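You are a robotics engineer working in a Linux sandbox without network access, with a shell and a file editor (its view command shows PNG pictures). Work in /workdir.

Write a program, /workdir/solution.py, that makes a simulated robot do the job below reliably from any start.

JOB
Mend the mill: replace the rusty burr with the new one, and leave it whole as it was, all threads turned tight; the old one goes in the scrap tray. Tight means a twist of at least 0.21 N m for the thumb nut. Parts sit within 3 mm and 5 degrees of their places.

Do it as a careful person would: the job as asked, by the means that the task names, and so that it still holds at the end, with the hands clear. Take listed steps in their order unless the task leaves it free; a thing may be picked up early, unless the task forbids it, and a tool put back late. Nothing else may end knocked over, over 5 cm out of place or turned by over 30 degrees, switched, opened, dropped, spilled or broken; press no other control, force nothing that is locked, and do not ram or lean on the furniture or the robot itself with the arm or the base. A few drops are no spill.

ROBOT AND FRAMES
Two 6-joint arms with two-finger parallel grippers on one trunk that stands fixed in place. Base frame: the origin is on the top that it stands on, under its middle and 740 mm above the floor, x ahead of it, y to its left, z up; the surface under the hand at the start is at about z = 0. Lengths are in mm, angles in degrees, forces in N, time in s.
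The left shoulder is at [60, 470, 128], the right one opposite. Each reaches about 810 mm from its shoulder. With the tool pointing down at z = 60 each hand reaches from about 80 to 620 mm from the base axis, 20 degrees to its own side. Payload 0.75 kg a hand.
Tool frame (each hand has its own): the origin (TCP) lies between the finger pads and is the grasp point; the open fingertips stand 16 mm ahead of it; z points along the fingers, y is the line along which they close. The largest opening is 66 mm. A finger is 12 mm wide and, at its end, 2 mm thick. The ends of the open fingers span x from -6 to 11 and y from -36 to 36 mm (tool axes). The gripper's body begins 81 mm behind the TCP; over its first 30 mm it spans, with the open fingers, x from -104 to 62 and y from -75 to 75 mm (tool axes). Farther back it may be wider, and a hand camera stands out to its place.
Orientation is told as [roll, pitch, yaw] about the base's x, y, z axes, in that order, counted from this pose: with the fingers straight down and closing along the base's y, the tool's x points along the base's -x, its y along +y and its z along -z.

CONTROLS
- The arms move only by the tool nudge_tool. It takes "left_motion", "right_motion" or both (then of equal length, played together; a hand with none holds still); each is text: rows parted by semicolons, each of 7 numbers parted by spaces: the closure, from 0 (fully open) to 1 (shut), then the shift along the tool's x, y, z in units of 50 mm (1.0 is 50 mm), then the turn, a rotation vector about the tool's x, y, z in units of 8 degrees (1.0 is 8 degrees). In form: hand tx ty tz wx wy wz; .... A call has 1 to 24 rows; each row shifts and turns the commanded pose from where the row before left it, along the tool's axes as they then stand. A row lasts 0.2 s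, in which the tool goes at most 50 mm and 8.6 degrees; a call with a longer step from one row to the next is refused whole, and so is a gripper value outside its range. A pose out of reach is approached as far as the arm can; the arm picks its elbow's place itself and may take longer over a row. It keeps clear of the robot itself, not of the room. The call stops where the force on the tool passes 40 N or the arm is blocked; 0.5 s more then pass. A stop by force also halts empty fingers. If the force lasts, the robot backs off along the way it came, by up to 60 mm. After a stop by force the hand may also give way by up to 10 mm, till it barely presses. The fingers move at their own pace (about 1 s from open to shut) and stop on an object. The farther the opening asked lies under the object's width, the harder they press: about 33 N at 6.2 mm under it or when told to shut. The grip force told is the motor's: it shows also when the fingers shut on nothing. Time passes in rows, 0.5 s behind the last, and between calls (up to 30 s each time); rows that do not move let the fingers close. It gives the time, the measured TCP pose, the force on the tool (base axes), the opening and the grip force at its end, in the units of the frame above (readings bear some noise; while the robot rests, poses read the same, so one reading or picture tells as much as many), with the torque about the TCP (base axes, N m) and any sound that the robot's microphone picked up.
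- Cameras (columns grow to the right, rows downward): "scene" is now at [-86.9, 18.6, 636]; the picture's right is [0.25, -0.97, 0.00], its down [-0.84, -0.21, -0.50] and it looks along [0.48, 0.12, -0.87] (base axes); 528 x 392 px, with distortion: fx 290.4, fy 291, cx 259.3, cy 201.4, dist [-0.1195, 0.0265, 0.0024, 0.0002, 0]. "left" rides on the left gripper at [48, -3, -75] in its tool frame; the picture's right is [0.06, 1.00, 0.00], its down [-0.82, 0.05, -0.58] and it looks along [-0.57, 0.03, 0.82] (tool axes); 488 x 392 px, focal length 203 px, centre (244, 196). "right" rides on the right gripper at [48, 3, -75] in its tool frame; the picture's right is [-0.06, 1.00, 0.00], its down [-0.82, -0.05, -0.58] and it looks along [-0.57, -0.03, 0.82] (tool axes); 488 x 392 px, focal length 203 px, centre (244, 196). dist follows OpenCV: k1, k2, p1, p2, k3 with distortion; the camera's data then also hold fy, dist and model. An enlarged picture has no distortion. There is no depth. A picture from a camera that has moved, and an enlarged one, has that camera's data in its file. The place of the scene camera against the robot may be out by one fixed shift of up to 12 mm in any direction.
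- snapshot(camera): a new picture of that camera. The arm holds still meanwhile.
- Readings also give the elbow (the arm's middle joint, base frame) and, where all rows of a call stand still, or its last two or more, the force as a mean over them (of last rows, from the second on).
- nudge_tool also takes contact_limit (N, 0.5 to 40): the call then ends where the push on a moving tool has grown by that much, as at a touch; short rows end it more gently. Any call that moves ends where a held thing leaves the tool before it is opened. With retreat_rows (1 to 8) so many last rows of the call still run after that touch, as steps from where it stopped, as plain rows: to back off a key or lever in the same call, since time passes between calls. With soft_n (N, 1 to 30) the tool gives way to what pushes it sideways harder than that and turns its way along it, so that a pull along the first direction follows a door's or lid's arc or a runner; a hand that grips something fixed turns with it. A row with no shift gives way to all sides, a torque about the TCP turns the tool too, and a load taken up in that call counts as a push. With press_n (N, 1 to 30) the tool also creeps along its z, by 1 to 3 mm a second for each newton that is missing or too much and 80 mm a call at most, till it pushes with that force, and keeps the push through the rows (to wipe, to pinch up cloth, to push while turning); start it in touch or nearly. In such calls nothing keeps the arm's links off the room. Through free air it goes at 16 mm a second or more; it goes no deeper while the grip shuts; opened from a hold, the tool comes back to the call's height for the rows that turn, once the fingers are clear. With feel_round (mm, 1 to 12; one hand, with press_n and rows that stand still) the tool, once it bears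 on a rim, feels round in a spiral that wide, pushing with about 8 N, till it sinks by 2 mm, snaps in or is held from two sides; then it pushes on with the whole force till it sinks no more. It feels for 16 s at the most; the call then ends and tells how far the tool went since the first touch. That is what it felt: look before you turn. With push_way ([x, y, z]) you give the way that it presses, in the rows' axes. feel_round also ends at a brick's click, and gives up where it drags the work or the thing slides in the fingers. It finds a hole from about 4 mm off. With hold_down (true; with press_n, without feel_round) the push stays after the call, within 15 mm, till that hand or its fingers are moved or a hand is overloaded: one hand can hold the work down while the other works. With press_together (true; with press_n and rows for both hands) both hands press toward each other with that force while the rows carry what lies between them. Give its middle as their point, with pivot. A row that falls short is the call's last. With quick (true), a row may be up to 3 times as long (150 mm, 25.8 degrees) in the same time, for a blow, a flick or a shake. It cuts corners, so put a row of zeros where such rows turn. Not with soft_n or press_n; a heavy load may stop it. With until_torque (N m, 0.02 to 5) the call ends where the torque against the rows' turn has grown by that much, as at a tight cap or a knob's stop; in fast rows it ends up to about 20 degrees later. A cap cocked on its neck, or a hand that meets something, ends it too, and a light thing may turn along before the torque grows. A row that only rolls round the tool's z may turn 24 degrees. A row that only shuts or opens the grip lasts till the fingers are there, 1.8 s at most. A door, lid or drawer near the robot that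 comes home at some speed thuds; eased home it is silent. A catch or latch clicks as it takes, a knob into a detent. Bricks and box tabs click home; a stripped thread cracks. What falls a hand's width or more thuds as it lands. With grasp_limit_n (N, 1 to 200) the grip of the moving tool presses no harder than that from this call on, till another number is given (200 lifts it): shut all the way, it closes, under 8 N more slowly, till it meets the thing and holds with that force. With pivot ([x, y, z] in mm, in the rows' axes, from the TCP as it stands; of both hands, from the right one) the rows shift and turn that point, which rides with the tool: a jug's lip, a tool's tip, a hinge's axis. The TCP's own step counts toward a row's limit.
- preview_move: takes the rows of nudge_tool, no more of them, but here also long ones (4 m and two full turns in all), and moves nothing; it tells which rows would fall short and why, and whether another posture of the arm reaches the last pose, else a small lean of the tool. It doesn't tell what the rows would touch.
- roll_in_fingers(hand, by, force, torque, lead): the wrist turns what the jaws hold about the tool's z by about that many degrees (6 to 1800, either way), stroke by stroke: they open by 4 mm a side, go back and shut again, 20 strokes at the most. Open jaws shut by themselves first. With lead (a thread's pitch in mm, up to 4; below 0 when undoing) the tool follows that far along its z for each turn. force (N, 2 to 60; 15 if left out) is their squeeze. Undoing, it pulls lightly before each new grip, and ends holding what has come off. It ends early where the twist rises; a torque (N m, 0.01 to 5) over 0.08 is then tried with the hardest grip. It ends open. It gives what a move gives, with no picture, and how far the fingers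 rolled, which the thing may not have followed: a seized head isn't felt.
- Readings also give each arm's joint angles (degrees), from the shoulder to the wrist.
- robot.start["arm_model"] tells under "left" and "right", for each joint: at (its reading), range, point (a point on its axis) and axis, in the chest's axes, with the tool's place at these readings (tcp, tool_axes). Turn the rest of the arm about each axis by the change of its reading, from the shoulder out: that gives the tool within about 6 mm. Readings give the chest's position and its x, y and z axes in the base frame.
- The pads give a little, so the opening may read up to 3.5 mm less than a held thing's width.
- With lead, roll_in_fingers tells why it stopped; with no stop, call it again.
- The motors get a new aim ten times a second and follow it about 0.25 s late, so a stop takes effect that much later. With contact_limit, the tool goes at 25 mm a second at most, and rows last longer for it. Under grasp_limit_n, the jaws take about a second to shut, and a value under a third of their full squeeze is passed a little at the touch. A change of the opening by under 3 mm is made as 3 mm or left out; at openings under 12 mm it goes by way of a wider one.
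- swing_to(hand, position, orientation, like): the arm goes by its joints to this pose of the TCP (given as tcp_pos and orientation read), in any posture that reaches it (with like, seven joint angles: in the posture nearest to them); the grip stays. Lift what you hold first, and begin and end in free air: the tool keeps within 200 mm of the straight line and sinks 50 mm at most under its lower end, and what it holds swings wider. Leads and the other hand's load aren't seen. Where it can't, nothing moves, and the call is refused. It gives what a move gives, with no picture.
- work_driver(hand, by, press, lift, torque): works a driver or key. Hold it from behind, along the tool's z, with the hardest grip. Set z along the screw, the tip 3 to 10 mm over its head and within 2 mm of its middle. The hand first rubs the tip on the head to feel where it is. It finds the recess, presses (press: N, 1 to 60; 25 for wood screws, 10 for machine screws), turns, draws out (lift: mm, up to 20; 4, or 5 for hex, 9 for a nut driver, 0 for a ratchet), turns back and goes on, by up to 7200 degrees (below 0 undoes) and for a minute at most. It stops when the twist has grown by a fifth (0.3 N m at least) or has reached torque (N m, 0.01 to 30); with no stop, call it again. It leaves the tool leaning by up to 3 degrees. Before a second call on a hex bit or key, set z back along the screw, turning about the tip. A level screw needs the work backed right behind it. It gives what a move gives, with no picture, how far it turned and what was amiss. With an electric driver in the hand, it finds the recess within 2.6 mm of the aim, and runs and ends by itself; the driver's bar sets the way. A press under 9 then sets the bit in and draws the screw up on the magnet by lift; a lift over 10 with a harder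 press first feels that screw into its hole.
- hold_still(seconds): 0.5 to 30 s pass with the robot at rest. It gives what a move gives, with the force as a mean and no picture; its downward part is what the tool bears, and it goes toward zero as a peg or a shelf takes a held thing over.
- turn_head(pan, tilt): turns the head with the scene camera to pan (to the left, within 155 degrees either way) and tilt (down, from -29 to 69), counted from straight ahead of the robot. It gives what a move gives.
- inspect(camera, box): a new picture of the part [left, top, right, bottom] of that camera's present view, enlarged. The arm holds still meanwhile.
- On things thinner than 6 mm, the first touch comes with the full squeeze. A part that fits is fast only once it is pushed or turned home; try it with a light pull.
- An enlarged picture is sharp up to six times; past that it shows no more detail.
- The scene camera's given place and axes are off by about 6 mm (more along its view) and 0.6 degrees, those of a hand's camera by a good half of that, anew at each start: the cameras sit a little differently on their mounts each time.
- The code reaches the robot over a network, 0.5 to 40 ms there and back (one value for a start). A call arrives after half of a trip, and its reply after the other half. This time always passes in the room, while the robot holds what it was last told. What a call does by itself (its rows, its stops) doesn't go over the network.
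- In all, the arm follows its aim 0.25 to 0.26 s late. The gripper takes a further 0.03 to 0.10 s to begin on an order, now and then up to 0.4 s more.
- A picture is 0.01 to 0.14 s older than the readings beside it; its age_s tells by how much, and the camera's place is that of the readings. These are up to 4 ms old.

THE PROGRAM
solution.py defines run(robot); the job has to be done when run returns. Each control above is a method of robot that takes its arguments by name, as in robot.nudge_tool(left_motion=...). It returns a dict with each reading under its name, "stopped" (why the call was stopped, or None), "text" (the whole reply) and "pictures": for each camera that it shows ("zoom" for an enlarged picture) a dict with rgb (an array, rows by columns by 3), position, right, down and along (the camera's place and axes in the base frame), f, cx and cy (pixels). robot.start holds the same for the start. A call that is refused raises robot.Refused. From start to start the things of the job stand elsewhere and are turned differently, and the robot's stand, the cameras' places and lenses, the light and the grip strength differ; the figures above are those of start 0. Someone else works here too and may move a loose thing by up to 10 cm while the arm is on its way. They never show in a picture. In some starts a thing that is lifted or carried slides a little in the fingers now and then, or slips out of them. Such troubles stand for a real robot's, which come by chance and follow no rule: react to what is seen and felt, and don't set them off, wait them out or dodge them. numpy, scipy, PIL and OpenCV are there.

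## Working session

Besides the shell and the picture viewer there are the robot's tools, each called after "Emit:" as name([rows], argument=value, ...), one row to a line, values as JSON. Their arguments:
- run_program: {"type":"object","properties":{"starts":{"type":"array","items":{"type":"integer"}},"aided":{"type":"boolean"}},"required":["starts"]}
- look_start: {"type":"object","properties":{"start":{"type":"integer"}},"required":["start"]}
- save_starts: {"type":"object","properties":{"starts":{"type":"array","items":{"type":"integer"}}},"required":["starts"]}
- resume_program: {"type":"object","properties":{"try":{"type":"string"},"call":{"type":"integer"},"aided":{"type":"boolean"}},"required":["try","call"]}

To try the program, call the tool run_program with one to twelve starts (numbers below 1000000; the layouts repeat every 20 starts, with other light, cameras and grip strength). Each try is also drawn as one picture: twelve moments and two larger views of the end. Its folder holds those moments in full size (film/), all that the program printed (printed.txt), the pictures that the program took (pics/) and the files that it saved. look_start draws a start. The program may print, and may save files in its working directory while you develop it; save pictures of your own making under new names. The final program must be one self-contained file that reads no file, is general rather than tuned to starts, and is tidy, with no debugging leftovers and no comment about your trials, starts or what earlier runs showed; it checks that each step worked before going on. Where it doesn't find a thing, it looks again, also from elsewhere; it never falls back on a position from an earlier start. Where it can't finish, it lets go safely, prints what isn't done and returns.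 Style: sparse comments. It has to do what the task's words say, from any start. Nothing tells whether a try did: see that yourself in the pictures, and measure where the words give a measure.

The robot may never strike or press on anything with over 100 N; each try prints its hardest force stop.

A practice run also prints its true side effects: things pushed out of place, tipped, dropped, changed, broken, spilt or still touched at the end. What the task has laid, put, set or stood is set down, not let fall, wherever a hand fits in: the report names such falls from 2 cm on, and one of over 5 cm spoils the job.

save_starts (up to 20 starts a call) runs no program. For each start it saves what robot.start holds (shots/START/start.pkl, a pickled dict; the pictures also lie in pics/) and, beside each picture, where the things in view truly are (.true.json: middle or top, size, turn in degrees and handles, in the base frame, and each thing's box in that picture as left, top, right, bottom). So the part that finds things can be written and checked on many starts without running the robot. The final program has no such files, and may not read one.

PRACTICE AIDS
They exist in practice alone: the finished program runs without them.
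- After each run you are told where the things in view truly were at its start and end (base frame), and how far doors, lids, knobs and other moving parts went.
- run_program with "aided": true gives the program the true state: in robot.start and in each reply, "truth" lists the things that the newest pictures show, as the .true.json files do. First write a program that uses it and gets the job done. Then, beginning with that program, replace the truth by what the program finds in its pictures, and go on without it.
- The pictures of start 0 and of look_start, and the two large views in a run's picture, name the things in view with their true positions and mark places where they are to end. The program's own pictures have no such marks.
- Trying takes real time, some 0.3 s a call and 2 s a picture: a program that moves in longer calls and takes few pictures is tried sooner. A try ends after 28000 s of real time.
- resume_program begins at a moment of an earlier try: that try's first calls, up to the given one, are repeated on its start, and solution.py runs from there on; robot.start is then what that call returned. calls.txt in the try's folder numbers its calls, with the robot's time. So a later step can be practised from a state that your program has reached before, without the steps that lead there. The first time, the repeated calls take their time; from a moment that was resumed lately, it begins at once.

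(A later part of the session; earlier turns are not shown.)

```bash
cd /workdir && sed -n 1,470p src/f_job.py
```

```text
# ---------------------------------------------------------------- the job

TIP, THREAD_START, PITCH = 198.0, 194.0, 1.0
STROKE = 320
TIGHT, AIM_TWIST, WRIST_FRICTION = 0.21, 0.29, 0.05
ANY_YAW = range(0, 360, 10)
NEARLY = [3, 3, 2, 0.4, 0.4, 0.5]


def pinch(height, ahead, pitch=0.0, aside=0.0):
    """A grip, in the part's frame: the pads meet it at that height, that far ahead of the TCP."""
    return hand_at([0, aside, height], 0, pitch) @ upright(-3, 0, -ahead)


def fan(height, ahead, pitches=range(-175, 180, 10), aside=0.0):
    return [pinch(height, ahead, pitch, aside) for pitch in pitches]


class Part(Thing):
    """A part of the mill, with its seat on the shaft and the heights where it can catch on the way there.

    Its holds are pairs of a width and grips: the first for working with it, the others for picking it up anyhow.
    """

    def __init__(self, name, shape, tint, radius, seat, gates, spare, holds, yaws=ANY_YAW):
        super().__init__(name, shape, upright(z=seat))
        self.tint, self.radius, self.seat, self.gates = tint, radius, seat, gates
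        self.spare, self.holds, self.yaws = spare, holds, yaws
        self.width, self.rest, self.lean, self.play = holds[0][0], seat, 0, 2.4
        self.centre = np.array([0, 0, shape.mid]) if yaws is ANY_YAW else np.array([41.0, 0, 5])
        self.lost = self.handled = self.balked = False
        self.blocked, self.absent = [], []

    @property
    def opening(self):
        return min(66, self.width + self.spare)

    def seated(self):
        lean = 8 if self.name == 'crank' else 5
        return (norm(self.T[:2, 3]) < self.play and self.seat - 4 < self.T[2, 3] < self.rest + 2.8
                and tilt(self.T) < lean and (self.yaws is ANY_YAW or abs(bearing(self.T[:3, 0])) < 10))

    def fallen(self):
        return tilt(self.pose()) > 33

    def laying(self, grip):
        """The tool's pose for setting the part down at the origin from that grip, leaning as planned."""
        turns = [turn(side * self.lean * grip[:3, 1]) for side in (1, -1)]
        T = max((frame(R, -R @ self.centre) for R in turns), key=lambda T: tilt(T @ grip))
        return raised(T, -self.shape.extent(T)[0]) @ grip

    def spread(self, shift, height, lean, turning):
        return [shift, shift, height, lean, lean, 0 if self.yaws is ANY_YAW else turning]


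def make_parts():
    burr = 19, 97, (TIP, 188, 178), 13, [(37, fan(10, 11, (33, 40, 47))), (37, fan(10, 10))]
    ring = [(52.5, fan(22, 5, (25, 35, 45))), (52.5, fan(17, 7))]
    hopper = [(3.5, fan(44, 9, [0], -50.5) + fan(44, 9, [0], 50.5)),
              (3.5, fan(46, 10, range(-50, 51, 10), -50.5) + fan(46, 10, range(-50, 51, 10), 50.5)),
              (61, fan(4, 11, range(115, 250, 10)))]
    crank = [(20, [upright(yaw=yaw) @ pinch(5, 11.5) for yaw in (0, 180)]),
             (25.5, [upright(82.3, yaw=yaw) @ grip for yaw in (90, 270) for grip in fan(26, 8)])]
    nut = [(26.5, [pinch(10.5, 7.5)]), (26.5, fan(10.5, 7.5)), (26.5, fan(9, 12.5))]
    return [Part('rusty burr', BURR, RUST, *burr), Part('new burr', BURR, STEEL, *burr),
            Part('ring burr', RING, STEEL, 27, 93, (97,), 14, ring),
            Part('hopper', HOPPER, BRASS, 52, 119, (127,), 20, hopper),
            Part('crank', CRANK, IRON, 55, 178, (TIP, 188), 18, crank, (0,)),
            Part('thumb nut', NUT, BRASS, 14, 188, (TIP,), 17, nut)]


class Job:
    def __init__(self, robot):
        self.robot, self.head = robot, Head(robot)
        self.arms = [Arm(robot, 'left'), Arm(robot, 'right')]
        self.mill = Thing('mill', MILL, np.eye(4))
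        self.shaft = Thing('shaft', SHAFT, np.eye(4), self.mill)
        self.tray = Thing('scrap tray', TRAY, np.eye(4))
        self.fixed = [Thing('mast', MAST, np.eye(4))]
        self.fixed += [Thing('arm base', ARM_BASE, upright(*arm.shoulder[:2])) for arm in self.arms]
        self.parts = self.old, self.new, self.ring, self.hopper, self.crank, self.nut = make_parts()
        for part in self.parts:
            part.on = self.mill
        self.nut.rest = THREAD_START
        self.new.on, self.new.lost = None, True
        self.threaded = self.tight = True
        self.checked, self.map, self.part = False, None, None

    def on_mill(self):
        return [self.mill, self.shaft] + [p for p in self.parts if p.on is self.mill and not p.lost]

    def landmarks(self):
        covered = (self.ring, self.old, self.new) if self.hopper.on is self.mill else ()
        return [t for t in self.on_mill() if t not in covered]

    def in_sight(self):
        """All that can hide an edge."""
        parts = [p for p in self.parts if not p.lost or p.on is self.mill]
        return [self.mill, self.shaft] + parts + [arm.fingers for arm in self.arms]

    # ------------------------------------------------------------ moving about

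    def over_floor(self, T, width, floor):
        return apply(T, HAND_BODY)[:, 2].min() > floor + 16 and finger_bulk(width).extent(T)[0] > floor - 2

    def clearance(self, T, width, apart=None):
        """The room that the hand has at T."""
        if not self.over_floor(T, width, min(0, apart.shape.extent(apart.pose())[0]) if apart else 0):
            return 0.0
        body = apply(T, HAND_BODY)
        points = np.vstack([body] + [apply(T, corners(box)) for box in finger_bulk(width).boxes])
        things = [self.mill, self.shaft, self.tray, *self.fixed]
        things += [p for p in self.parts if p is not apart and not p.lost and p.on not in self.arms]
        seated = apart is not None and norm(T[:2, 3] - self.mill.T[:2, 3]) < 60 and T[2, 3] > 100
        return min(t.shape.distance(apply(inv(t.pose()), body if seated else points)) for t in things)

    def aloft(self, T, part=None, grip=None):
        """T at the height where the hand, with the part in that grip, passes over the mill."""
        low = T[2, 3] - 22 if part is None else part.shape.extent(T @ inv(grip))[0]
        top = max(t.shape.extent(t.pose())[1] for t in (self.shaft, *self.parts) if t.on is self.mill and t is not part)
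        return raised(T, top + 12 - low)

    def stance(self, arm, part, T, grip, yaws):
        """The handiest pose of the tool for that grip on the part at T, or None."""
        options = []
        for yaw in yaws:
            H = T @ upright(yaw=yaw) @ grip
            swing = abs(wrap(bearing(-H[:3, 0]) - arm.azimuth(H[:3, 3])))
            lean = 180 - tilt(H)
            cost = swing * (0.1 + lean / 100) + lean + 200 * abs(H[2, 1])
            cost += 150 * sum(abs(H[:3, 1] @ way) > 0.8 for way in part.blocked)
            cost += 0.4 * norm(gap(arm.true, H)[3:]) * (norm(gap(arm.true, H)[:3]) < 130)
            if lean < 72 and abs(H[2, 1]) < 0.5:
                options.append((cost, H))
        options.sort(key=lambda option: option[0])
        for room, (_, H) in product((15, 4, 1), options):
            if self.clearance(H, part.opening, part) > room and self.within_reach(arm, H, part, grip):
                return H
        return None

    def within_reach(self, arm, T, *load):
        return arm.reaches(T, self.aloft(T, *load)) and all(
            t.shape.distance(apply(inv(t.pose()), arm.forearm(T))) > 55 for t in self.on_mill() + self.fixed[:1])

    def held(self, arm):
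        return next((p for p in self.parts if p.on is arm), None)

    def travel(self, arm, T):
        """Up, across and down to T, with the other arm out of the way."""
        self.park(*(other for other in self.arms if other is not arm))
        self.fly(arm, T)

    def fly(self, arm, T):
        part = self.held(arm)
        load = (part, inv(part.T)) if part else ()
        path = [raised(P, max(0, self.aloft(P, *load)[2, 3] - P[2, 3])) for P in (arm.true, T)]
        ease = np.r_[80 * unit(np.r_[arm.shoulder[:2] - arm.true[:2, 3], 0]), 50 * np.cross(UP, arm.true[:3, 2])]
        eased = [moved(path[0], ease * k * way) for k in np.arange(9) / 8 for way in np.repeat(np.eye(2), 3, 1)]
        path[0] = next((P for P in eased if arm.reaches(P, margin=0)), path[0])
        q = arm.joints_for(T)
        if q is None:
            raise Trouble('a pose is out of reach')
        if abs(q[5] - arm.q[5]) > 80:
            between = arm.chain.forward((q + arm.q) / 2 + arm.offsets)[0]
            path.insert(1, frame(between[:3, :3], (path[0][:3, 3] + path[1][:3, 3]) / 2))
        arm.move(*path, T, step=30 if part else 38)
        if part:
            self.check_held(arm, part)

    def check_held(self, arm, part):
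        """A thin wall leaves too small an opening to tell by, so then it looks."""
        if arm.width < 1.5 and not (part.width < 6 and self.measure_held(arm, part, [arm.look()])):
            raise Slip('the %s is not in the fingers' % part.name)

    def park(self, *arms):
        for arm in arms:
            T = hand_at([arm.shoulder[0] + 230, arm.shoulder[1], 300], 0)
            if norm(gap(arm.true, T)) > 30:
                self.fly(arm, T)

    def view_pose(self, arm, target, forward, ahead, pitch=0.0, swing=0.0):
        """A pose that has the target that far ahead of the tool and forward of its axis."""
        for more, aside in product(range(0, 50, 5), (0, 20, -20)):
            T = hand_at(target, arm.azimuth(target) + swing + aside, pitch + more) @ upright(forward, 0, -ahead)
            if self.clearance(T, 66) > 15 and self.within_reach(arm, T):
                return T
        raise Trouble('no place to look from')

    # ------------------------------------------------------------ finding things

    def survey(self):
        """Finds the mill and the tray with the scene camera and maps the bare table."""
        self.park(*self.arms)
        for pan in (None, 0, 25, -25):
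            if pan is not None:
                self.robot.turn_head(pan=pan, tilt=60)
            pic = self.head.look()
            if self.find_mill(pic) and self.find_tray(pic):
                self.find_leaflet(pic)
                self.map = Map(pic)
                self.arms.sort(key=lambda arm: norm(arm.shoulder[:2] - self.mill.T[:2, 3]))
                return
        raise Trouble('the mill or the scrap tray was not found')

    def find_mill(self, pic):
        mill = self.mill
        things = [t for t in self.landmarks() if t is not self.crank]
        if self.map is None:
            places = [upright(x, y) for x in range(120, 500, 80) for y in range(-400, 401, 80)]
            start = seek(pic, mill, [self.hopper, self.nut], places, 28)[0][1]
            guesses = [start @ upright(yaw=a) for a in range(0, 90, 10)]
        else:
            guesses = [moved(erect(mill.T), [x, y, -mill.T[2, 3], 0, 0, a])
                       for x, y, a in product((-70, 0, 70), (-70, 0, 70), range(-40, 41, 10))]
        mill.T = seek(pic, mill, things, guesses, 22)[0][1]
        spread = {mill: [15, 15, 10, 0.6, 0.6, 5]}
        fit([pic], spread, things)
        near = self.head.look(apply(mill.T, [0, 0, 110]), 2.8)
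        fit([near], spread, things, widths=(6, 4, 2.5, 1.5, 1))
        found = share(*things) > 0.45
        if self.map is None:
            options = []
            for T in [mill.T @ upright(yaw=a) for a in range(0, 360, 90)]:
                mill.T = T
                fit([near], {mill: [0.3] * 6}, [self.crank], things, (2, 1.2))
                options.append((share(self.crank), T))
            mill.T = max(options, key=lambda option: option[0])[1]
            log('crank', [round(o[0], 2) for o in options])  #DEV
        note('mill', [near], self.on_mill(), share(*things), mill.T[:3, 3], bearing(mill.T[:3, 0]), tilt(mill.T))  #DEV
        if found:
            level = erect(mill.T)
            level[2, 3] = 0
            correction = level @ inv(mill.T)
            self.head.error, pic.T, mill.T = correction @ self.head.error, correction @ pic.T, level
        return found

    def find_tray(self, pic):
        T = Map(pic, 18).tray()
        if T is not None:
            self.tray.T = T
        return T is not None

    def find_leaflet(self, pic):
        page = Thing('page', LEAFLET_OUTLINE, np.eye(4))
        guesses = [upright(x, y, 0, a) for x, y, a in product((400, 480, 560), range(-320, 321, 80), range(-30, 31, 6))]
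        page.T = seek(pic, page, [page], guesses, 22)[0][1]
        fit([pic], {page: [10, 10, 3, 1, 3, 4]}, [page])
        log('leaflet', share(page), apply(page.T, [96, 0, 133]), bearing(page.T[:3, 0]))  #DEV
        if share(page) > 0.42:
            self.fixed[3:] = [Thing('leaflet', LEAFLET, erect(page.T, 130))]

    def calibrate(self, arm):
        """Learns the arm's errors from views of the mill, which the scene camera checks has stayed put."""
        for _ in range(3):
            if arm.views:
                return
            self.park(*self.arms)
            for yaw in np.array([45, 0, -45]) * -np.sign(arm.shoulder[1]):
                arm.move(hand_at(arm.true[:3, 3], yaw))
                if arm.find_mount():
                    break
            self.survey()
            anchor = self.mill.T
            for forward, ahead, pitch in ((130, 150, 0), (140, 100, 25), (30, 110, 0)):
                self.travel(arm, self.view_pose(arm, apply(anchor, [0, 0, 150]), forward, ahead, pitch))
                information = self.measure(arm, 120, 1.8, [8, 8, 8, 3, 3, 3], 20 if arm.views else 45)[1]
                if information is not None:
                    arm.learn(self.mill.T, information, anchor, MILL.mid)
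                self.mill.T = anchor
            self.survey()
            if len(arm.views) < 2 or norm(gap(anchor, self.mill.T)) > 4:
                arm.views = []
        if not arm.views:
            raise Trouble('the %s hand does not see the mill' % arm.hand)

    def measure(self, arm, height, zoom, spread, reach=0, free=None):
        """Fits the mill, and any free parts, to new pictures; their information is None if it isn't there."""
        mill, things, others = self.mill, self.landmarks(), self.in_sight()
        wide, part, kept = arm.look(), self.held(arm), self.mill.T
        if reach:
            guesses = [mill.T @ upright(yaw=a) for a in (0, -4, 4, -8, 8)]
            mill.T = seek(wide, mill, things, guesses, reach, others, level=False)[0][1]
            fit([wide], {mill: spread}, things, others)
        pics = [wide, arm.look(apply(mill.T, [0, 0, height]), zoom)]
        if part and not self.measure_held(arm, part, pics):
            mill.T = kept
            raise Stuck('the %s has shifted in the fingers' % part.name)
        information = refine(pics, {mill: spread, **(free or {})}, things, others, (8, 6, 4, 3, 2, 1.5, 1, 1))
        note('sight', pics, things + [part] * bool(part), 'all %.2f' % share(*things), ' '.join('%s %.2f' % (t.name[:3], share(t)) for t in things), mill.T[:3, 3], rotvec(mill.T[:3, :3]), *['%s %s' % (t.name, gap(np.eye(4), t.T).round(1)) for t in free or ()], others=others)  #DEV
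        return pics, information if share(*things) > 0.4 else None

    def sight(self, arm, height, zoom=2.0, free=None):
        """Brings the mill's pose, as this hand sees it at that height, up to date; gives the pictures."""
        kept = {t: t.T for t in self.on_mill()}
        for spread, reach in ((NEARLY, 0), ([8, 8, 3, 0.5, 0.5, 3], 50)):
            pics, information = self.measure(arm, height, zoom, spread, reach, free)
            if information is not None and (reach or share(*self.landmarks()) > 0.55):
                self.mill.T = erect(self.mill.T, height)
                return pics
            for thing, T in kept.items():
                thing.T = T
        raise Astray('the mill is not where it was')

    def measure_held(self, arm, part, pics):
        """Fits the part's pose in the fingers, where it may have slid or swung; tells whether it is there."""
        others, kept = self.in_sight(), part.T
        spread = {part: part.spread(1.5, 1.5, 3, 2)}
        refine(pics, spread, [part], others)
        best = share(part), part.T
        if best[0] < 0.7:
            shifted = [raised(arm.true, -slid) @ jog(np.eye(4), np.array([0, 0, 0, 0, swing, 0]), 10) @ kept
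                       for swing, slid in product((0, -10, 10, -22, 22, -40, 40), (0, 6, 12, 18))]
            for _, T in seek(pics[0], part, [part], shifted, 12, others, level=False)[:4]:
                part.T = inv(arm.true) @ T
                refine(pics, spread, [part], others)
                best = max(best, (share(part) - 0.03, part.T), key=lambda b: b[0])
        part.T = best[1] if best[0] > 0.42 else kept
        log('held', part.name, best[0], gap(kept, part.T), 'at', part.T[:3, 3])  #DEV
        return best[0] > 0.42

    def floor_under(self, pic, uv, height):
        """Where the middle of a loose thing at that pixel is, on the mill's lid or else on the table."""
        p = pic.on_level(uv, 93 + height)
        on_lid = np.abs(apply(inv(self.mill.T), p)[:2]).max() < 63
        return p if on_lid else pic.on_level(uv, 3 + height)

    def recognise(self, pics, part, uv, reach):
        """The part's best pose near that pixel of the last picture, however it lies, and its score."""
        if part.yaws is ANY_YAW:
            turns = [(0, 0), (180, 0), *product((22, 45), range(0, 360, 30)), *product((68, 90, 120, 150), range(0, 360, 20))]
            turns = [turn([0, 0, yaw]) @ turn([0, lean, 0]) for lean, yaw in turns]
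        else:
            turns = [turn([0, 0, yaw]) @ turn([roll, 0, 0]) for roll in (0, 90, -90, 180) for yaw in range(0, 360, 10)]
        guesses, others = [], self.in_sight()
        for R in turns:
            T = frame(R, -R @ part.centre)
            guesses.append(moved(T, self.floor_under(pics[-1], uv, -part.shape.extent(T)[0])))
        found = seek(pics[-1], part, [part], guesses, reach, others)
        options = []
        for _, T in found[:7] + [next(f for f in found if tilt(f[1]) < 1)]:
            part.T = T
            fit(pics, {part: part.spread(5, 5, 10, 8)}, [part], others, (5, 3, 2, 1.3, 1))
            options.append((pics[-1].likeness(part, others) + 0.05 * (tilt(part.T) < 30) - self.doubt(part), part.T))
        score, part.T = max(options, key=lambda option: option[0])
        note('recognise', pics, [part], part.name, score, part.T[:3, 3], tilt(part.T), [(round(s, 2), round(tilt(T))) for s, T in options], others=others)  #DEV
        return score

    def doubt(self, part):
        """What speaks against a loose part at its pose: another thing is there, or a closer look didn't show it."""
        middle = apply(part.T, part.centre)
        core = [middle, [*middle[:2], part.shape.extent(part.T)[0] + 7]]
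        taken = any(t.shape.distance(apply(inv(t.pose()), core)) < 3 for t in self.in_sight()[:-2] if t is not part)
        return 0.3 * (taken and not self.round_shaft(part)) + 0.12 * sum(norm(p - middle) < 25 for p in part.absent)

    def round_shaft(self, part):
        bore = min(r for r, _ in part.shape.profile or [(4, 0)])
        return norm(apply(inv(self.mill.T) @ part.pose(), [0, 0, part.shape.mid])[:2]) < bore + 3 and not part.fallen()

    def pick_out(self, camera, part, likely, count):
        """Tries the patches of the part's tint in that camera's view; tells whether one is the part."""
        wide = camera.look()
        seen = Map(wide, part.centre[2])
        blobs = [(score - (norm(xy - likely[:2]) / 600 if likely is not None else 0), xy)
                 for score, xy in seen.blobs(part.tint, min(part.radius, 18 if part is self.crank else 52))
                 if self.map.top[self.map.cell(xy)] or norm(xy - self.mill.T[:2, 3]) < 190]
        best = 0.0, part.T
        for _, xy in sorted(blobs, key=lambda blob: -blob[0])[:count]:
            p = np.r_[xy, part.centre[2]]
            size = wide.f * part.radius / norm(p - wide.T[:3, 3])
            near = camera.look(p, np.clip(70 / size, 1.2, 6))
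            reach = int(min(130, 2 * size * near.f / wide.f))
            score = self.recognise([near], part, near.project(p), reach)
            best = max(best, (score, part.T), key=lambda b: b[0])
            if score > 0.68:
                break
        part.T = best[1]
        return best[0] > 0.55

    def search(self, part):
        """Looks for a part whose place is not known: from the head, then from the hands."""
        likely = part.pose()[:3, 3] if part.handled else None
        part.put_on(None)
        self.survey()
        if not (part is self.old and self.in_tray(part) or any(
                self.pick_out(camera, part, likely, count) for camera, count in self.lookouts())):
            raise Trouble('the %s was not found' % part.name)
        middle = apply(part.T, part.centre)
        if self.round_shaft(part):
            self.calibrate(self.arms[0])
            if not self.inspect(self.arms[0], part):
                part.absent.append(middle)
            return
        part.lost = False
        if part is self.old and (np.abs(apply(inv(self.tray.T), middle)) < [48, 38, 35]).all():
            part.put_on(self.tray)

    def in_tray(self, part):
        middle = apply(self.tray.T, [0, 0, 18])
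        pic = self.head.look(middle, 6)
        return self.recognise([pic], part, pic.project(middle), 110) > 0.6

    def lookouts(self):
        """Aims one camera after another at the table."""
        yield self.head, 4
        for pan, down in ((35, 66), (-35, 66), (80, 66), (-80, 66), (0, 60)):
            self.robot.turn_head(pan=pan, tilt=down)
            yield self.head, 3
        for arm, (x, y) in product(self.arms, ((0, 0), (90, 0), (0, 130), (0, -130), (-130, 0), (60, 300), (60, -300))):
            try:
                self.calibrate(arm)
                self.travel(arm, self.view_pose(arm, self.mill.T[:3, 3] + [x, y, 0], 20, 270, 10))
            except Trouble:
                continue
            yield arm, 3

    # ------------------------------------------------------------ taking and laying down

    def choose(self, part, goal):
        """An arm and a grip that take the part to the goal, or else to a better place and posture on the table."""
        (part.width, grips), pose, part.lean = part.holds[0], part.pose(), 0
        for goal, arm, grip in product((goal, None), self.arms, () if part.fallen() else grips):
            if self.stance(arm, part, pose, grip, part.yaws) is not None and \
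                    (goal is None or self.stance(arm, part, goal, grip, part.yaws) is not None):
                return arm, grip, False
        leans = (14, 24, 32, 90) if part.fallen() else (0,)
        for part.lean, (part.width, grips) in product(leans, part.holds[1:] if part.on is None else ()):
            options = []
            for grip, arm in product(grips, self.arms):
                end = part.laying(grip)
                H = self.stance(arm, part, pose, grip, part.yaws) if self.over_floor(end, part.opening, 1) else None
                if H is not None:
                    options.append(((180 - tilt(H)) ** 2 + (180 - tilt(end)) ** 2 + 400 * self.arms.index(arm), arm, grip))
            if options:
                return (*min(options, key=lambda option: option[0])[1:], True)
        part.absent.append(apply(pose, part.centre))
        part.lost = True
        raise Awkward('the %s is out of reach' % part.name)

    def locate(self, arm, part):
        """Measures a loose part from above it."""
        others, wide, expected = self.in_sight(), arm.look(), apply(part.T, part.centre)
        part.T = seek(wide, part, [part], [part.T], 25, others)[0][1]
        best = 0.0, part.T
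        for again in (False, True):
            if again and (best[0] > 0.58 or self.recognise([wide], part, wide.project(expected), 90) < 0.45):
                break
            middle = apply(part.T, part.centre)
            pics = [wide, arm.look(middle, np.clip(norm(middle - wide.T[:3, 3]) / part.radius / 2.5, 1.3, 4))]
            refine(pics, {part: part.spread(5, 5, 5, 5)}, [part], others, (6, 4, 2.5, 1.5, 1))
            note('locate', pics, [part], part.name, share(part), part.T[:3, 3], tilt(part.T), others=others)  #DEV
            best = max(best, (pics[-1].likeness(part, others), part.T), key=lambda b: b[0])
        part.T = best[1]
        if best[0] < 0.43:
            part.absent.append(expected)
            part.lost = True
            raise Awkward('the %s is not where it was' % part.name)

    def take(self, arm, part, grip):
        """Looks at the part from above, grips it and lifts it clear."""
        mounted, fallen = part.on is self.mill, part.fallen()
        for attempt in range(5):
            H = self.stance(arm, part, part.pose(), grip, part.yaws)
            if H is None or part.fallen() != fallen or attempt == 4:
                raise Awkward('the %s needs another grip' % part.name)
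            way = unit(UP - H[:3, 2]) if fallen else UP
            hover = moved(H, (25 if mounted else 55) * way)
            if mounted and not attempt:
                hover[2, 3] = max(hover[2, 3], self.aloft(hover)[2, 3])
```

```bash
cd /workdir && sed -n 471,920p src/f_job.py
```

```text
            away = gap(arm.true, hover)
            if attempt and norm(away[:3]) < 8 and norm(away[3:]) < 25:
                break
            arm.closure = 1 - part.opening / 66
            if attempt and norm(away) < 45:
                arm.move(hover, step=15)
            else:
                self.travel(arm, hover)
            if mounted:
                self.sight(arm, part.T[2, 3] + part.shape.mid, free={part: part.spread(0.7, 1, 2, 1)})
            else:
                self.locate(arm, part)
        part.blocked.append(H[:3, 1])
        self.close_in(arm, part, H, way)
        arm.grip(0)
        tlog(part)  #DEV
        if not part.width - 4 < arm.width < part.width + 3:
            raise Slip('the fingers missed the %s' % part.name)
        part.put_on(arm)
        part.handled, part.blocked, part.absent = True, [], []
        part.T[1, 3] = inv(grip)[1, 3]
        if mounted:
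            self.draw_off(arm, part)
        else:
            arm.move(raised(arm.true, 30), step=10)
        self.check_held(arm, part)

    def close_in(self, arm, part, H, way):
        """Brings the open fingers round the part, stopping just short of what they touch."""
        arm.move(moved(H, 14 * way), step=10)
        drag, short = max(arm.force[2], 3), 0.0
        if not arm.arrived(1.2):
            arm.settle(moved(H, 14 * way), 1.2, 3)
        for _ in range(4):
            arm.move(raised(H, short), step=6)
            if arm.force[2] > drag + 4 or arm.miss()[2] > 4.5:
                short += 1.5 + max(0, arm.miss()[2] - 1)
                log('touch', part.name, short, arm.force, arm.miss())  #DEV
            elif arm.arrived(1.0):
                break
            if short > 5:
                arm.move(moved(H, 40 * way), step=10)
                raise Awkward('something is in the way of the fingers at the %s' % part.name)

    def on_axis(self, part, z):
        """The tool's pose that has the held part on the shaft's axis at that height."""
        yaw = bearing((inv(self.mill.T) @ part.pose())[:3, 0]) if part.yaws is ANY_YAW else 0
        return self.mill.T @ upright(0, 0, z, yaw) @ inv(part.T)

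    def height(self, part):
        return float((inv(self.mill.T) @ part.pose())[2, 3])

    def draw_off(self, arm, part):
        """Slides the held part up the shaft, rocking it where it binds."""
        here = inv(self.mill.T) @ part.pose()
        level = self.mill.T @ erect(here, part.shape.mid) @ inv(part.T)
        if tilt(here) > 1.5:
            arm.move(level, step=4, free=False)
        snug = part in (self.crank, self.nut)
        rise, rocks = 0.0, [0, 0] if part is self.nut else [1.5, -1.5, 3, -3]
        while self.height(part) < TIP + 2:
            rise += 4 if rise < 8 or snug else 12
            arm.move(raised(level, rise), step=6, free=False)
            while arm.miss()[2] < (-5.5 if snug else -11):
                if not rocks:
                    arm.move(raised(arm.true, -2), free=False)
                    self.set_down(arm, part, arm.goal, self.height(part) - part.seat, self.mill)
                    self.threaded = part is self.nut
                    raise Stuck('the %s does not come off' % part.name)
                rock = jog(np.eye(4), np.array([0, 0, 0, 0, rocks.pop(0), 0]), 10)
                arm.move(raised(level @ rock, rise - 4), raised(level @ rock, rise), step=3, free=False)

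    def touch_down(self, arm, part, H, floor=0.0):
        """Sets the held part down where it would be with the tool at H."""
        middle, place = apply(part.pose(), part.centre), apply(H @ part.T, part.centre)
        self.measure_held(arm, part, [arm.look(), arm.look(middle, 2 if part.radius < 30 else 1.3)])
        for part.lean in (part.lean, 14, 24, 32, 90):
            end = part.laying(inv(part.T))
            end = upright(*place[:2], floor, bearing(H[:3, 1]) - bearing(end[:3, 1])) @ end
            if self.over_floor(end, part.opening, -3) and arm.reaches(end, margin=0):
                H = end
                break
        arm.settle(raised(H, 11), 1.5, 2)
        self.set_down(arm, part, raised(H, 11), 11, None)
        if part.lean < 45:
            part.T = erect(part.T)
            part.T[2, 3] = floor

    def set_down(self, arm, part, T, height, on):
        """Lowers the tool from T till the part, about that high over its place, stands, and lets go."""
        arm.begin_descent()
        for drop in np.arange(2.5, height + 18, 2.5):
            if arm.sink(raised(T, -drop)) > (2 if drop > height - 4 else 4.5):
                break
        log('down', part.name, part.pose()[:3, 3], tilt(part.pose()))  #DEV
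        self.let_go(arm, part, on)

    def let_go(self, arm, part, on):
        part.put_on(on)
        arm.grip(part.opening)
        arm.move(raised(arm.true, 45), step=12)
        tlog(part)  #DEV

    def free_spot(self, arm, part):
        """The tool's pose for setting the held part down on bare table."""
        xy, room = self.map.xy[::5, ::5].reshape(-1, 2), self.map.room[::5, ::5].ravel()
        away = lambda p: np.linalg.norm(xy - p[:2], axis=1)
        room = np.minimum(room, away(arm.shoulder) - 150)
        cost = away(self.mill.T[:3, 3]) + 0.5 * np.abs(away(arm.shoulder) - 340)
        for other in self.parts:
            if other.on is None and other is not part and not other.lost:
                room = np.minimum(room, away(apply(other.T, other.centre)) - other.radius)
        for thing in (self.new, self.tray):
            cost += np.maximum(0, 150 + part.radius - away(thing.pose()[:3, 3])) * (3 if part is self.hopper else 1)
        cost += 3 * np.maximum(0, part.radius + 55 - room) + 3 * np.maximum(0, 210 - away(self.mill.T[:3, 3]))
        cost += 3 * np.maximum(0, 280 - away(np.zeros(2))) * part.balked
        fits = np.flatnonzero(room > max(part.radius + 22, 50))
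        for k in fits[np.argsort(cost[fits])][:400]:
            H = self.stance(arm, part, upright(*xy[k]), part.laying(inv(part.T)), range(0, 360, 20))
            if H is not None and self.clearance(H, part.opening, part) > 20 and all(
                    self.map.room[self.map.cell(p)] > 6 for p in apply(H, [[-110, y, -81] for y in (-75, 0, 75)])):
                return H
        raise Trouble('no room to lay down the %s' % part.name)

    def lay_aside(self, arm, part):
        H = self.free_spot(arm, part)
        self.travel(arm, raised(H, 30))
        self.touch_down(arm, part, H)

    def scrap(self, arm, part):
        for _ in range(3):
            place = raised(self.tray.T, 4)
            H = self.stance(arm, part, place, inv(part.T), ANY_YAW)
            if H is None:
                raise Trouble('the scrap tray is out of reach')
            self.travel(arm, raised(H, 70))
            if self.see_tray(arm) and norm(self.tray.T[:2, 3] - place[:2, 3]) < 25:
                break
        else:
            raise Astray('the scrap tray is not where it was')
        H = moved(H, self.tray.T[:3, 3] - place[:3, 3] + [0, 0, 4])
        arm.move(raised(H, 30), step=15)
        self.touch_down(arm, part, H, 4)
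        part.put_on(self.tray)

    def see_tray(self, arm):
        pic, tray, others = arm.look(), self.tray, self.in_sight()
        kept = tray.T
        guesses = [moved(kept, [x, y, 0, 0, 0, a]) for x, y, a in product((-60, 0, 60), (-60, 0, 60), range(-30, 31, 10))]
        red = Map(pic, 15)
        inside = np.array([*product((-35, 0, 35), (-25, 0, 25), [0])], float)
        mask = red.tinted(RED)
        ranked = [(score + np.mean([mask[red.cell(p)] for p in apply(T, inside)]), T)
                  for score, T in seek(pic, tray, [tray], guesses, 40, others)]
        score, tray.T = max(ranked, key=lambda r: r[0])
        fit([pic], {tray: [8, 8, 1, 0, 0, 6]}, [tray], others)
        note('tray', [pic], [tray], score, share(tray), gap(kept, tray.T), others=others)  #DEV
        if score < 0.8:
            tray.T = kept
        return score >= 0.8

    # ------------------------------------------------------------ putting parts on the shaft

    def slide_on(self, arm, part):
        """Threads the held part on the shaft, looking before each narrow place, and lets it go on its seat."""
        H = self.stance(arm, part, self.mill.T @ upright(z=part.seat), inv(part.T), part.yaws)
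        if H is None:
            raise Trouble('the %s cannot be brought to the mill' % part.name)
        part.play += 0.4
        self.travel(arm, raised(H, TIP + 14 - part.seat))
        self.sight(arm, TIP)
        arm.settle(self.on_axis(part, TIP + 8), 1.2)
        if part.gates[0] < TIP:
            self.feed(arm, part, part.gates[0] + 9)
        for _ in range(6):
            self.sight(arm, min(self.height(part), TIP), 2.5 if part.gates[0] == TIP else 1.4)
            if self.feed(arm, part, part.rest - 7):
                break
            arm.move(raised(arm.true, 7), step=4, free=False)
        else:
            raise Stuck('the %s does not go on' % part.name)
        log('seated', part.name, gap(self.mill.T, part.pose()))  #DEV
        self.let_go(arm, part, self.mill)
        if not self.inspect(arm, part):
            raise Slip('the %s is not on the shaft' % part.name)

    def feed(self, arm, part, lowest):
        """Lowers the held part along the shaft, stirring it where it catches; tells whether it got down."""
        T, z, stirs = self.on_axis(part, 0), self.height(part), 0
        arm.begin_descent()
        while z > lowest:
            fine = any(-20 < z - gate < 11 for gate in part.gates) or z < part.rest + 10
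            z = max(lowest, z - (2.5 if fine else 7))
            load = arm.sink(raised(T, z), z > part.gates[-1] - 3)
            if load > (2 if fine else 3.5):
                log('bears', part.name, load, stirs, arm.trim, gap(self.mill.T, part.pose()))  #DEV
                if self.height(part) < part.rest + min(4.5, 0.6 * (part.gates[-1] - part.rest)):
                    return True
                stirs += 1
                rock = part is self.crank
                if stirs > 5 or all(arm.stir(radius, radius * rock) > load - 0.8 for radius in (3, 4.5)):
                    return False
        return True

    def inspect(self, arm, part):
        """Measures where the part is on the shaft; tells whether it is there at all."""
        part.on, part.T, part.lost, arm.closure = self.mill, upright(z=part.seat), True, 0.0
        self.travel(arm, self.view_pose(arm, apply(self.mill.T, [0, 0, part.seat + 15]), 70, 110, 15))
        height, others, best = part.seat + 15, self.in_sight(), (0.0, part.T)
        pics = self.sight(arm, height, 1.8 if part.radius < 30 else 1.3)
        heights = (THREAD_START, part.seat, TIP) if part is self.nut else (part.seat, *part.gates)
        for z, yaw in product(heights, [0] if part.yaws is ANY_YAW else range(0, 360, 10)):
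            part.T = upright(z=z, yaw=yaw)
            fit(pics, {part: part.spread(1.5, 1.5, 4, 4)}, [part], others, (5, 3, 2, 1.3, 1))
            best = max(best, (share(part), part.T), key=lambda b: b[0])
            if best[0] > 0.7:
                break
        part.T, part.lost = best[1], best[0] < 0.5
        if not part.lost:
            refine(pics, {self.mill: NEARLY}, self.landmarks(), self.in_sight())
            fit(pics, {part: part.spread(1, 1, 4, 4)}, [part], self.in_sight())
            self.mill.T = erect(self.mill.T, height)
        note('inspect', pics, [part], part.name, best[0], share(part), gap(np.eye(4), part.T), part.seated(), others=others)  #DEV
        tlog(part, self.mill)  #DEV
        if part.seated() and part is not self.nut:
            part.T = part.T if part is self.crank else erect(part.T, part.shape.mid)
            part.T[2, 3] = part.seat
        return not part.lost

    # ------------------------------------------------------------ the thumb nut

    def over_nut(self, arm, way):
        """The tool's pose on the nut at the start of a stroke."""
        p = apply(self.mill.T, [0, 0, self.nut.T[2, 3] + 19])
        return hand_at(p, arm.azimuth(p) + way * STROKE / 2)

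    def meet_nut(self, arm, way):
        arm.closure = 1 - 40 / 66
        self.travel(arm, raised(self.over_nut(arm, way), 22))
        self.see_nut(arm)
        arm.settle(raised(self.over_nut(arm, way), 14), 1.2)

    def see_nut(self, arm):
        self.sight(arm, TIP, 2.5, {self.nut: [0.5, 0.5, 3, 1, 1, 0], self.crank: [0.1, 0.1, 0, 1, 3, 1]})

    def grip_nut(self, arm, way):
        arm.settle(self.over_nut(arm, way), 0.8, 3, step=6)
        arm.grip(0)
        if abs(arm.width - self.nut.width) > 3.5:
            raise Slip('the fingers missed the thumb nut')

    def stroke(self, arm, way, press=0.0, **options):
        """One turn of the wrist with the nut in the fingers; tells whether it went all the way."""
        self.grip_nut(arm, way)
        advance, q = way * PITCH * STROKE / 360, arm.q[5]
        whole = arm.roll(way * STROKE, advance + press, **options)
        self.nut.T = raised(self.nut.T, -PITCH * (arm.q[5] - q) / 360)
        tlog(self.nut, self.crank)  #DEV
        return whole

    def wind_back(self, arm, way):
        arm.grip(40)
        arm.roll(-way * STROKE / 2 - arm.q[5])

    def unscrew(self, arm):
        self.meet_nut(arm, -1)
        for count in range(14):
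            loose = self.nut.T[2, 3] > THREAD_START - 0.5
            self.stroke(arm, -1)
            self.nut.T[2, 3] = min(self.nut.T[2, 3], THREAD_START)
            if loose:
                break
            self.wind_back(arm, -1)
            if count % 2 == 0:
                self.see_nut(arm)
        self.threaded = False
        self.leave_nut(arm)

    def leave_nut(self, arm):
        arm.grip(self.nut.opening)
        arm.move(raised(arm.true, 25), step=10)

    def screw_on(self, arm):
        nut = self.nut
        self.meet_nut(arm, 1)
        self.threaded = True
        for _ in range(14):
            z = nut.T[2, 3]
            press, rate = (1.5 if z > THREAD_START - 1.5 else 0), (10 if z < nut.seat + 1.6 else 23.9)
            if not self.stroke(arm, 1, press, rate=rate, until_torque=0.1):
                self.wind_back(arm, 0)
                self.see_nut(arm)
                if nut.T[2, 3] > nut.seat + 3:
                    self.unscrew(arm)
                    raise Stuck('the thumb nut binds on its thread')
                if self.tighten(arm):
                    self.tight = True
                    return self.leave_nut(arm)
            self.wind_back(arm, 1)
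            self.see_nut(arm)
        raise Stuck('the thumb nut does not come tight')

    def tighten(self, arm):
        """Turns the nut in small steps till the wrist feels it tight, short of where the pads would slip."""
        self.grip_nut(arm, 0)
        twists = []
        while len(twists) < 24 and sum(t > 0.2 for t in twists) < 7:
            arm.roll(2)
            twists.append(-np.mean([arm.feel() for _ in range(2)]) - WRIST_FRICTION)
            log('tighten', arm.q[5], twists[-1], arm.width)  #DEV
            tlog(self.nut, self.mill)  #DEV
            if min(twists[-2:]) > AIM_TWIST:
                break
        return max(twists) > TIGHT + 0.03

    # ------------------------------------------------------------ the order of the work

    def kept(self):
        """The parts that are on the mill as they should end."""
        kept = []
        for part, wanted in zip(self.on_mill()[2:], self.parts[1:]):
            if part is not wanted or not part.seated():
                break
            kept.append(part)
        return kept

    def goal(self, part):
        """Where the part goes next; None is the bare table."""
        if part is self.old:
            return raised(self.tray.T, 4)
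        below = [p for p in self.on_mill()[2:] if p is not part]
        ready = below == self.kept()[:len(below)] and part is self.parts[1 + len(below)] and self.old.on is self.tray
        return self.mill.T @ upright(z=part.seat) if ready and not part.balked else None

    def fetch(self, part):
        self.part = part
        part.balked = False
        arm, grip, part.balked = self.choose(part, self.goal(part))
        self.calibrate(arm)
        self.take(arm, part, grip)

    def deliver(self, arm, part):
        self.part, goal = part, self.goal(part)
        if goal is None or self.stance(arm, part, goal, inv(part.T), part.yaws) is None:
            self.lay_aside(arm, part)
        elif part is self.old:
            self.scrap(arm, part)
        else:
            self.slide_on(arm, part)

    def work_nut(self, work):
        self.part, self.tight = self.nut, False
        for arm in self.arms:
            if self.within_reach(arm, raised(self.over_nut(arm, 0), 22)):
                self.calibrate(arm)
                return work(arm)
        raise Trouble('the thumb nut is out of reach')

    def step(self):
        """Does the next thing that is needed; tells whether there was one."""
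        stack, kept = self.on_mill()[2:], self.kept()
        held = [p for p in self.parts if p.on in self.arms]
        lost = [p for p in self.parts if p.lost]
        self.part = None
        if held:
            self.deliver(held[0].on, held[0])
        elif lost:
            self.search(lost[0])
        elif stack != kept and self.nut in stack and self.threaded:
            self.work_nut(self.unscrew)
        elif stack != kept:
            self.fetch(stack[-1])
        elif self.old.on is not self.tray:
            self.fetch(self.old)
        elif self.nut not in kept:
            self.fetch(self.parts[1 + len(kept)])
        elif not self.tight:
            self.work_nut(self.screw_on)
        elif not self.checked:
            self.checked = self.old.lost = True
        else:
            return False
        return True

    def recover(self, trouble):
        """Gets the hand clear and finds out how things stand."""
        if isinstance(trouble, Awkward):
            return
        if isinstance(trouble, Astray):
            return self.survey()
        part = self.part
        for arm in self.arms:
            held = self.held(arm)
            if held and not isinstance(trouble, Slip):
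                held.balked = True
                if norm(held.pose()[:2, 3] - self.mill.T[:2, 3]) < 8:
                    self.draw_off(arm, held)
            elif part and (held or norm(arm.true[:3, 3] - part.pose()[:3, 3]) < 150):
                near = norm(part.pose()[:2, 3] - self.mill.T[:2, 3]) < 60
                part.put_on(None)
                arm.grip(max(arm.width, min(arm.width + 14, part.opening)))
                arm.move(raised(arm.true, 30), step=10)
                if near:
                    self.inspect(arm, part)
                else:
                    part.lost = True

    def mend(self):
        troubles = []
        for _ in range(150):
            try:
                if troubles and troubles[-1]:
                    self.recover(troubles[-1])
                    troubles.append(None)
                checkpoint(self, 'step%d' % DEV['calls'])  #DEV
                if not self.step():
                    return
            except Trouble as trouble:
                print(trouble)
                log('TROUBLE', type(trouble).__name__, trouble, self.part and self.part.name)  #DEV
                tlog(*self.parts, self.mill)  #DEV
                troubles.append(trouble)
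                if [str(t) for t in troubles].count(str(trouble)) > (2 if type(trouble) is Trouble else 5):
                    return

    def finish(self):
        """Sets down what is still held, takes the hands away and tells what is not done."""
        for arm in self.arms:
            try:
                if self.held(arm):
                    self.lay_aside(arm, self.held(arm))
                arm.grip(max(arm.width, min(arm.width + 14, 66)))
                self.park(arm)
            except Trouble as trouble:
                print(trouble)
        undone = ['the %s is not in its place' % p.name for p in self.parts[1:] if p not in self.kept()]
        undone += ['the thumb nut is not tight'] * (not self.tight)
        undone += ['the rusty burr is not seen in the scrap tray'] * (self.old.on is not self.tray)
        print('Not done: ' + '; '.join(undone) if undone else 'The mill is mended.')


def run(robot):
    job = Job(robot)
    job.mend()
    job.finish()
```

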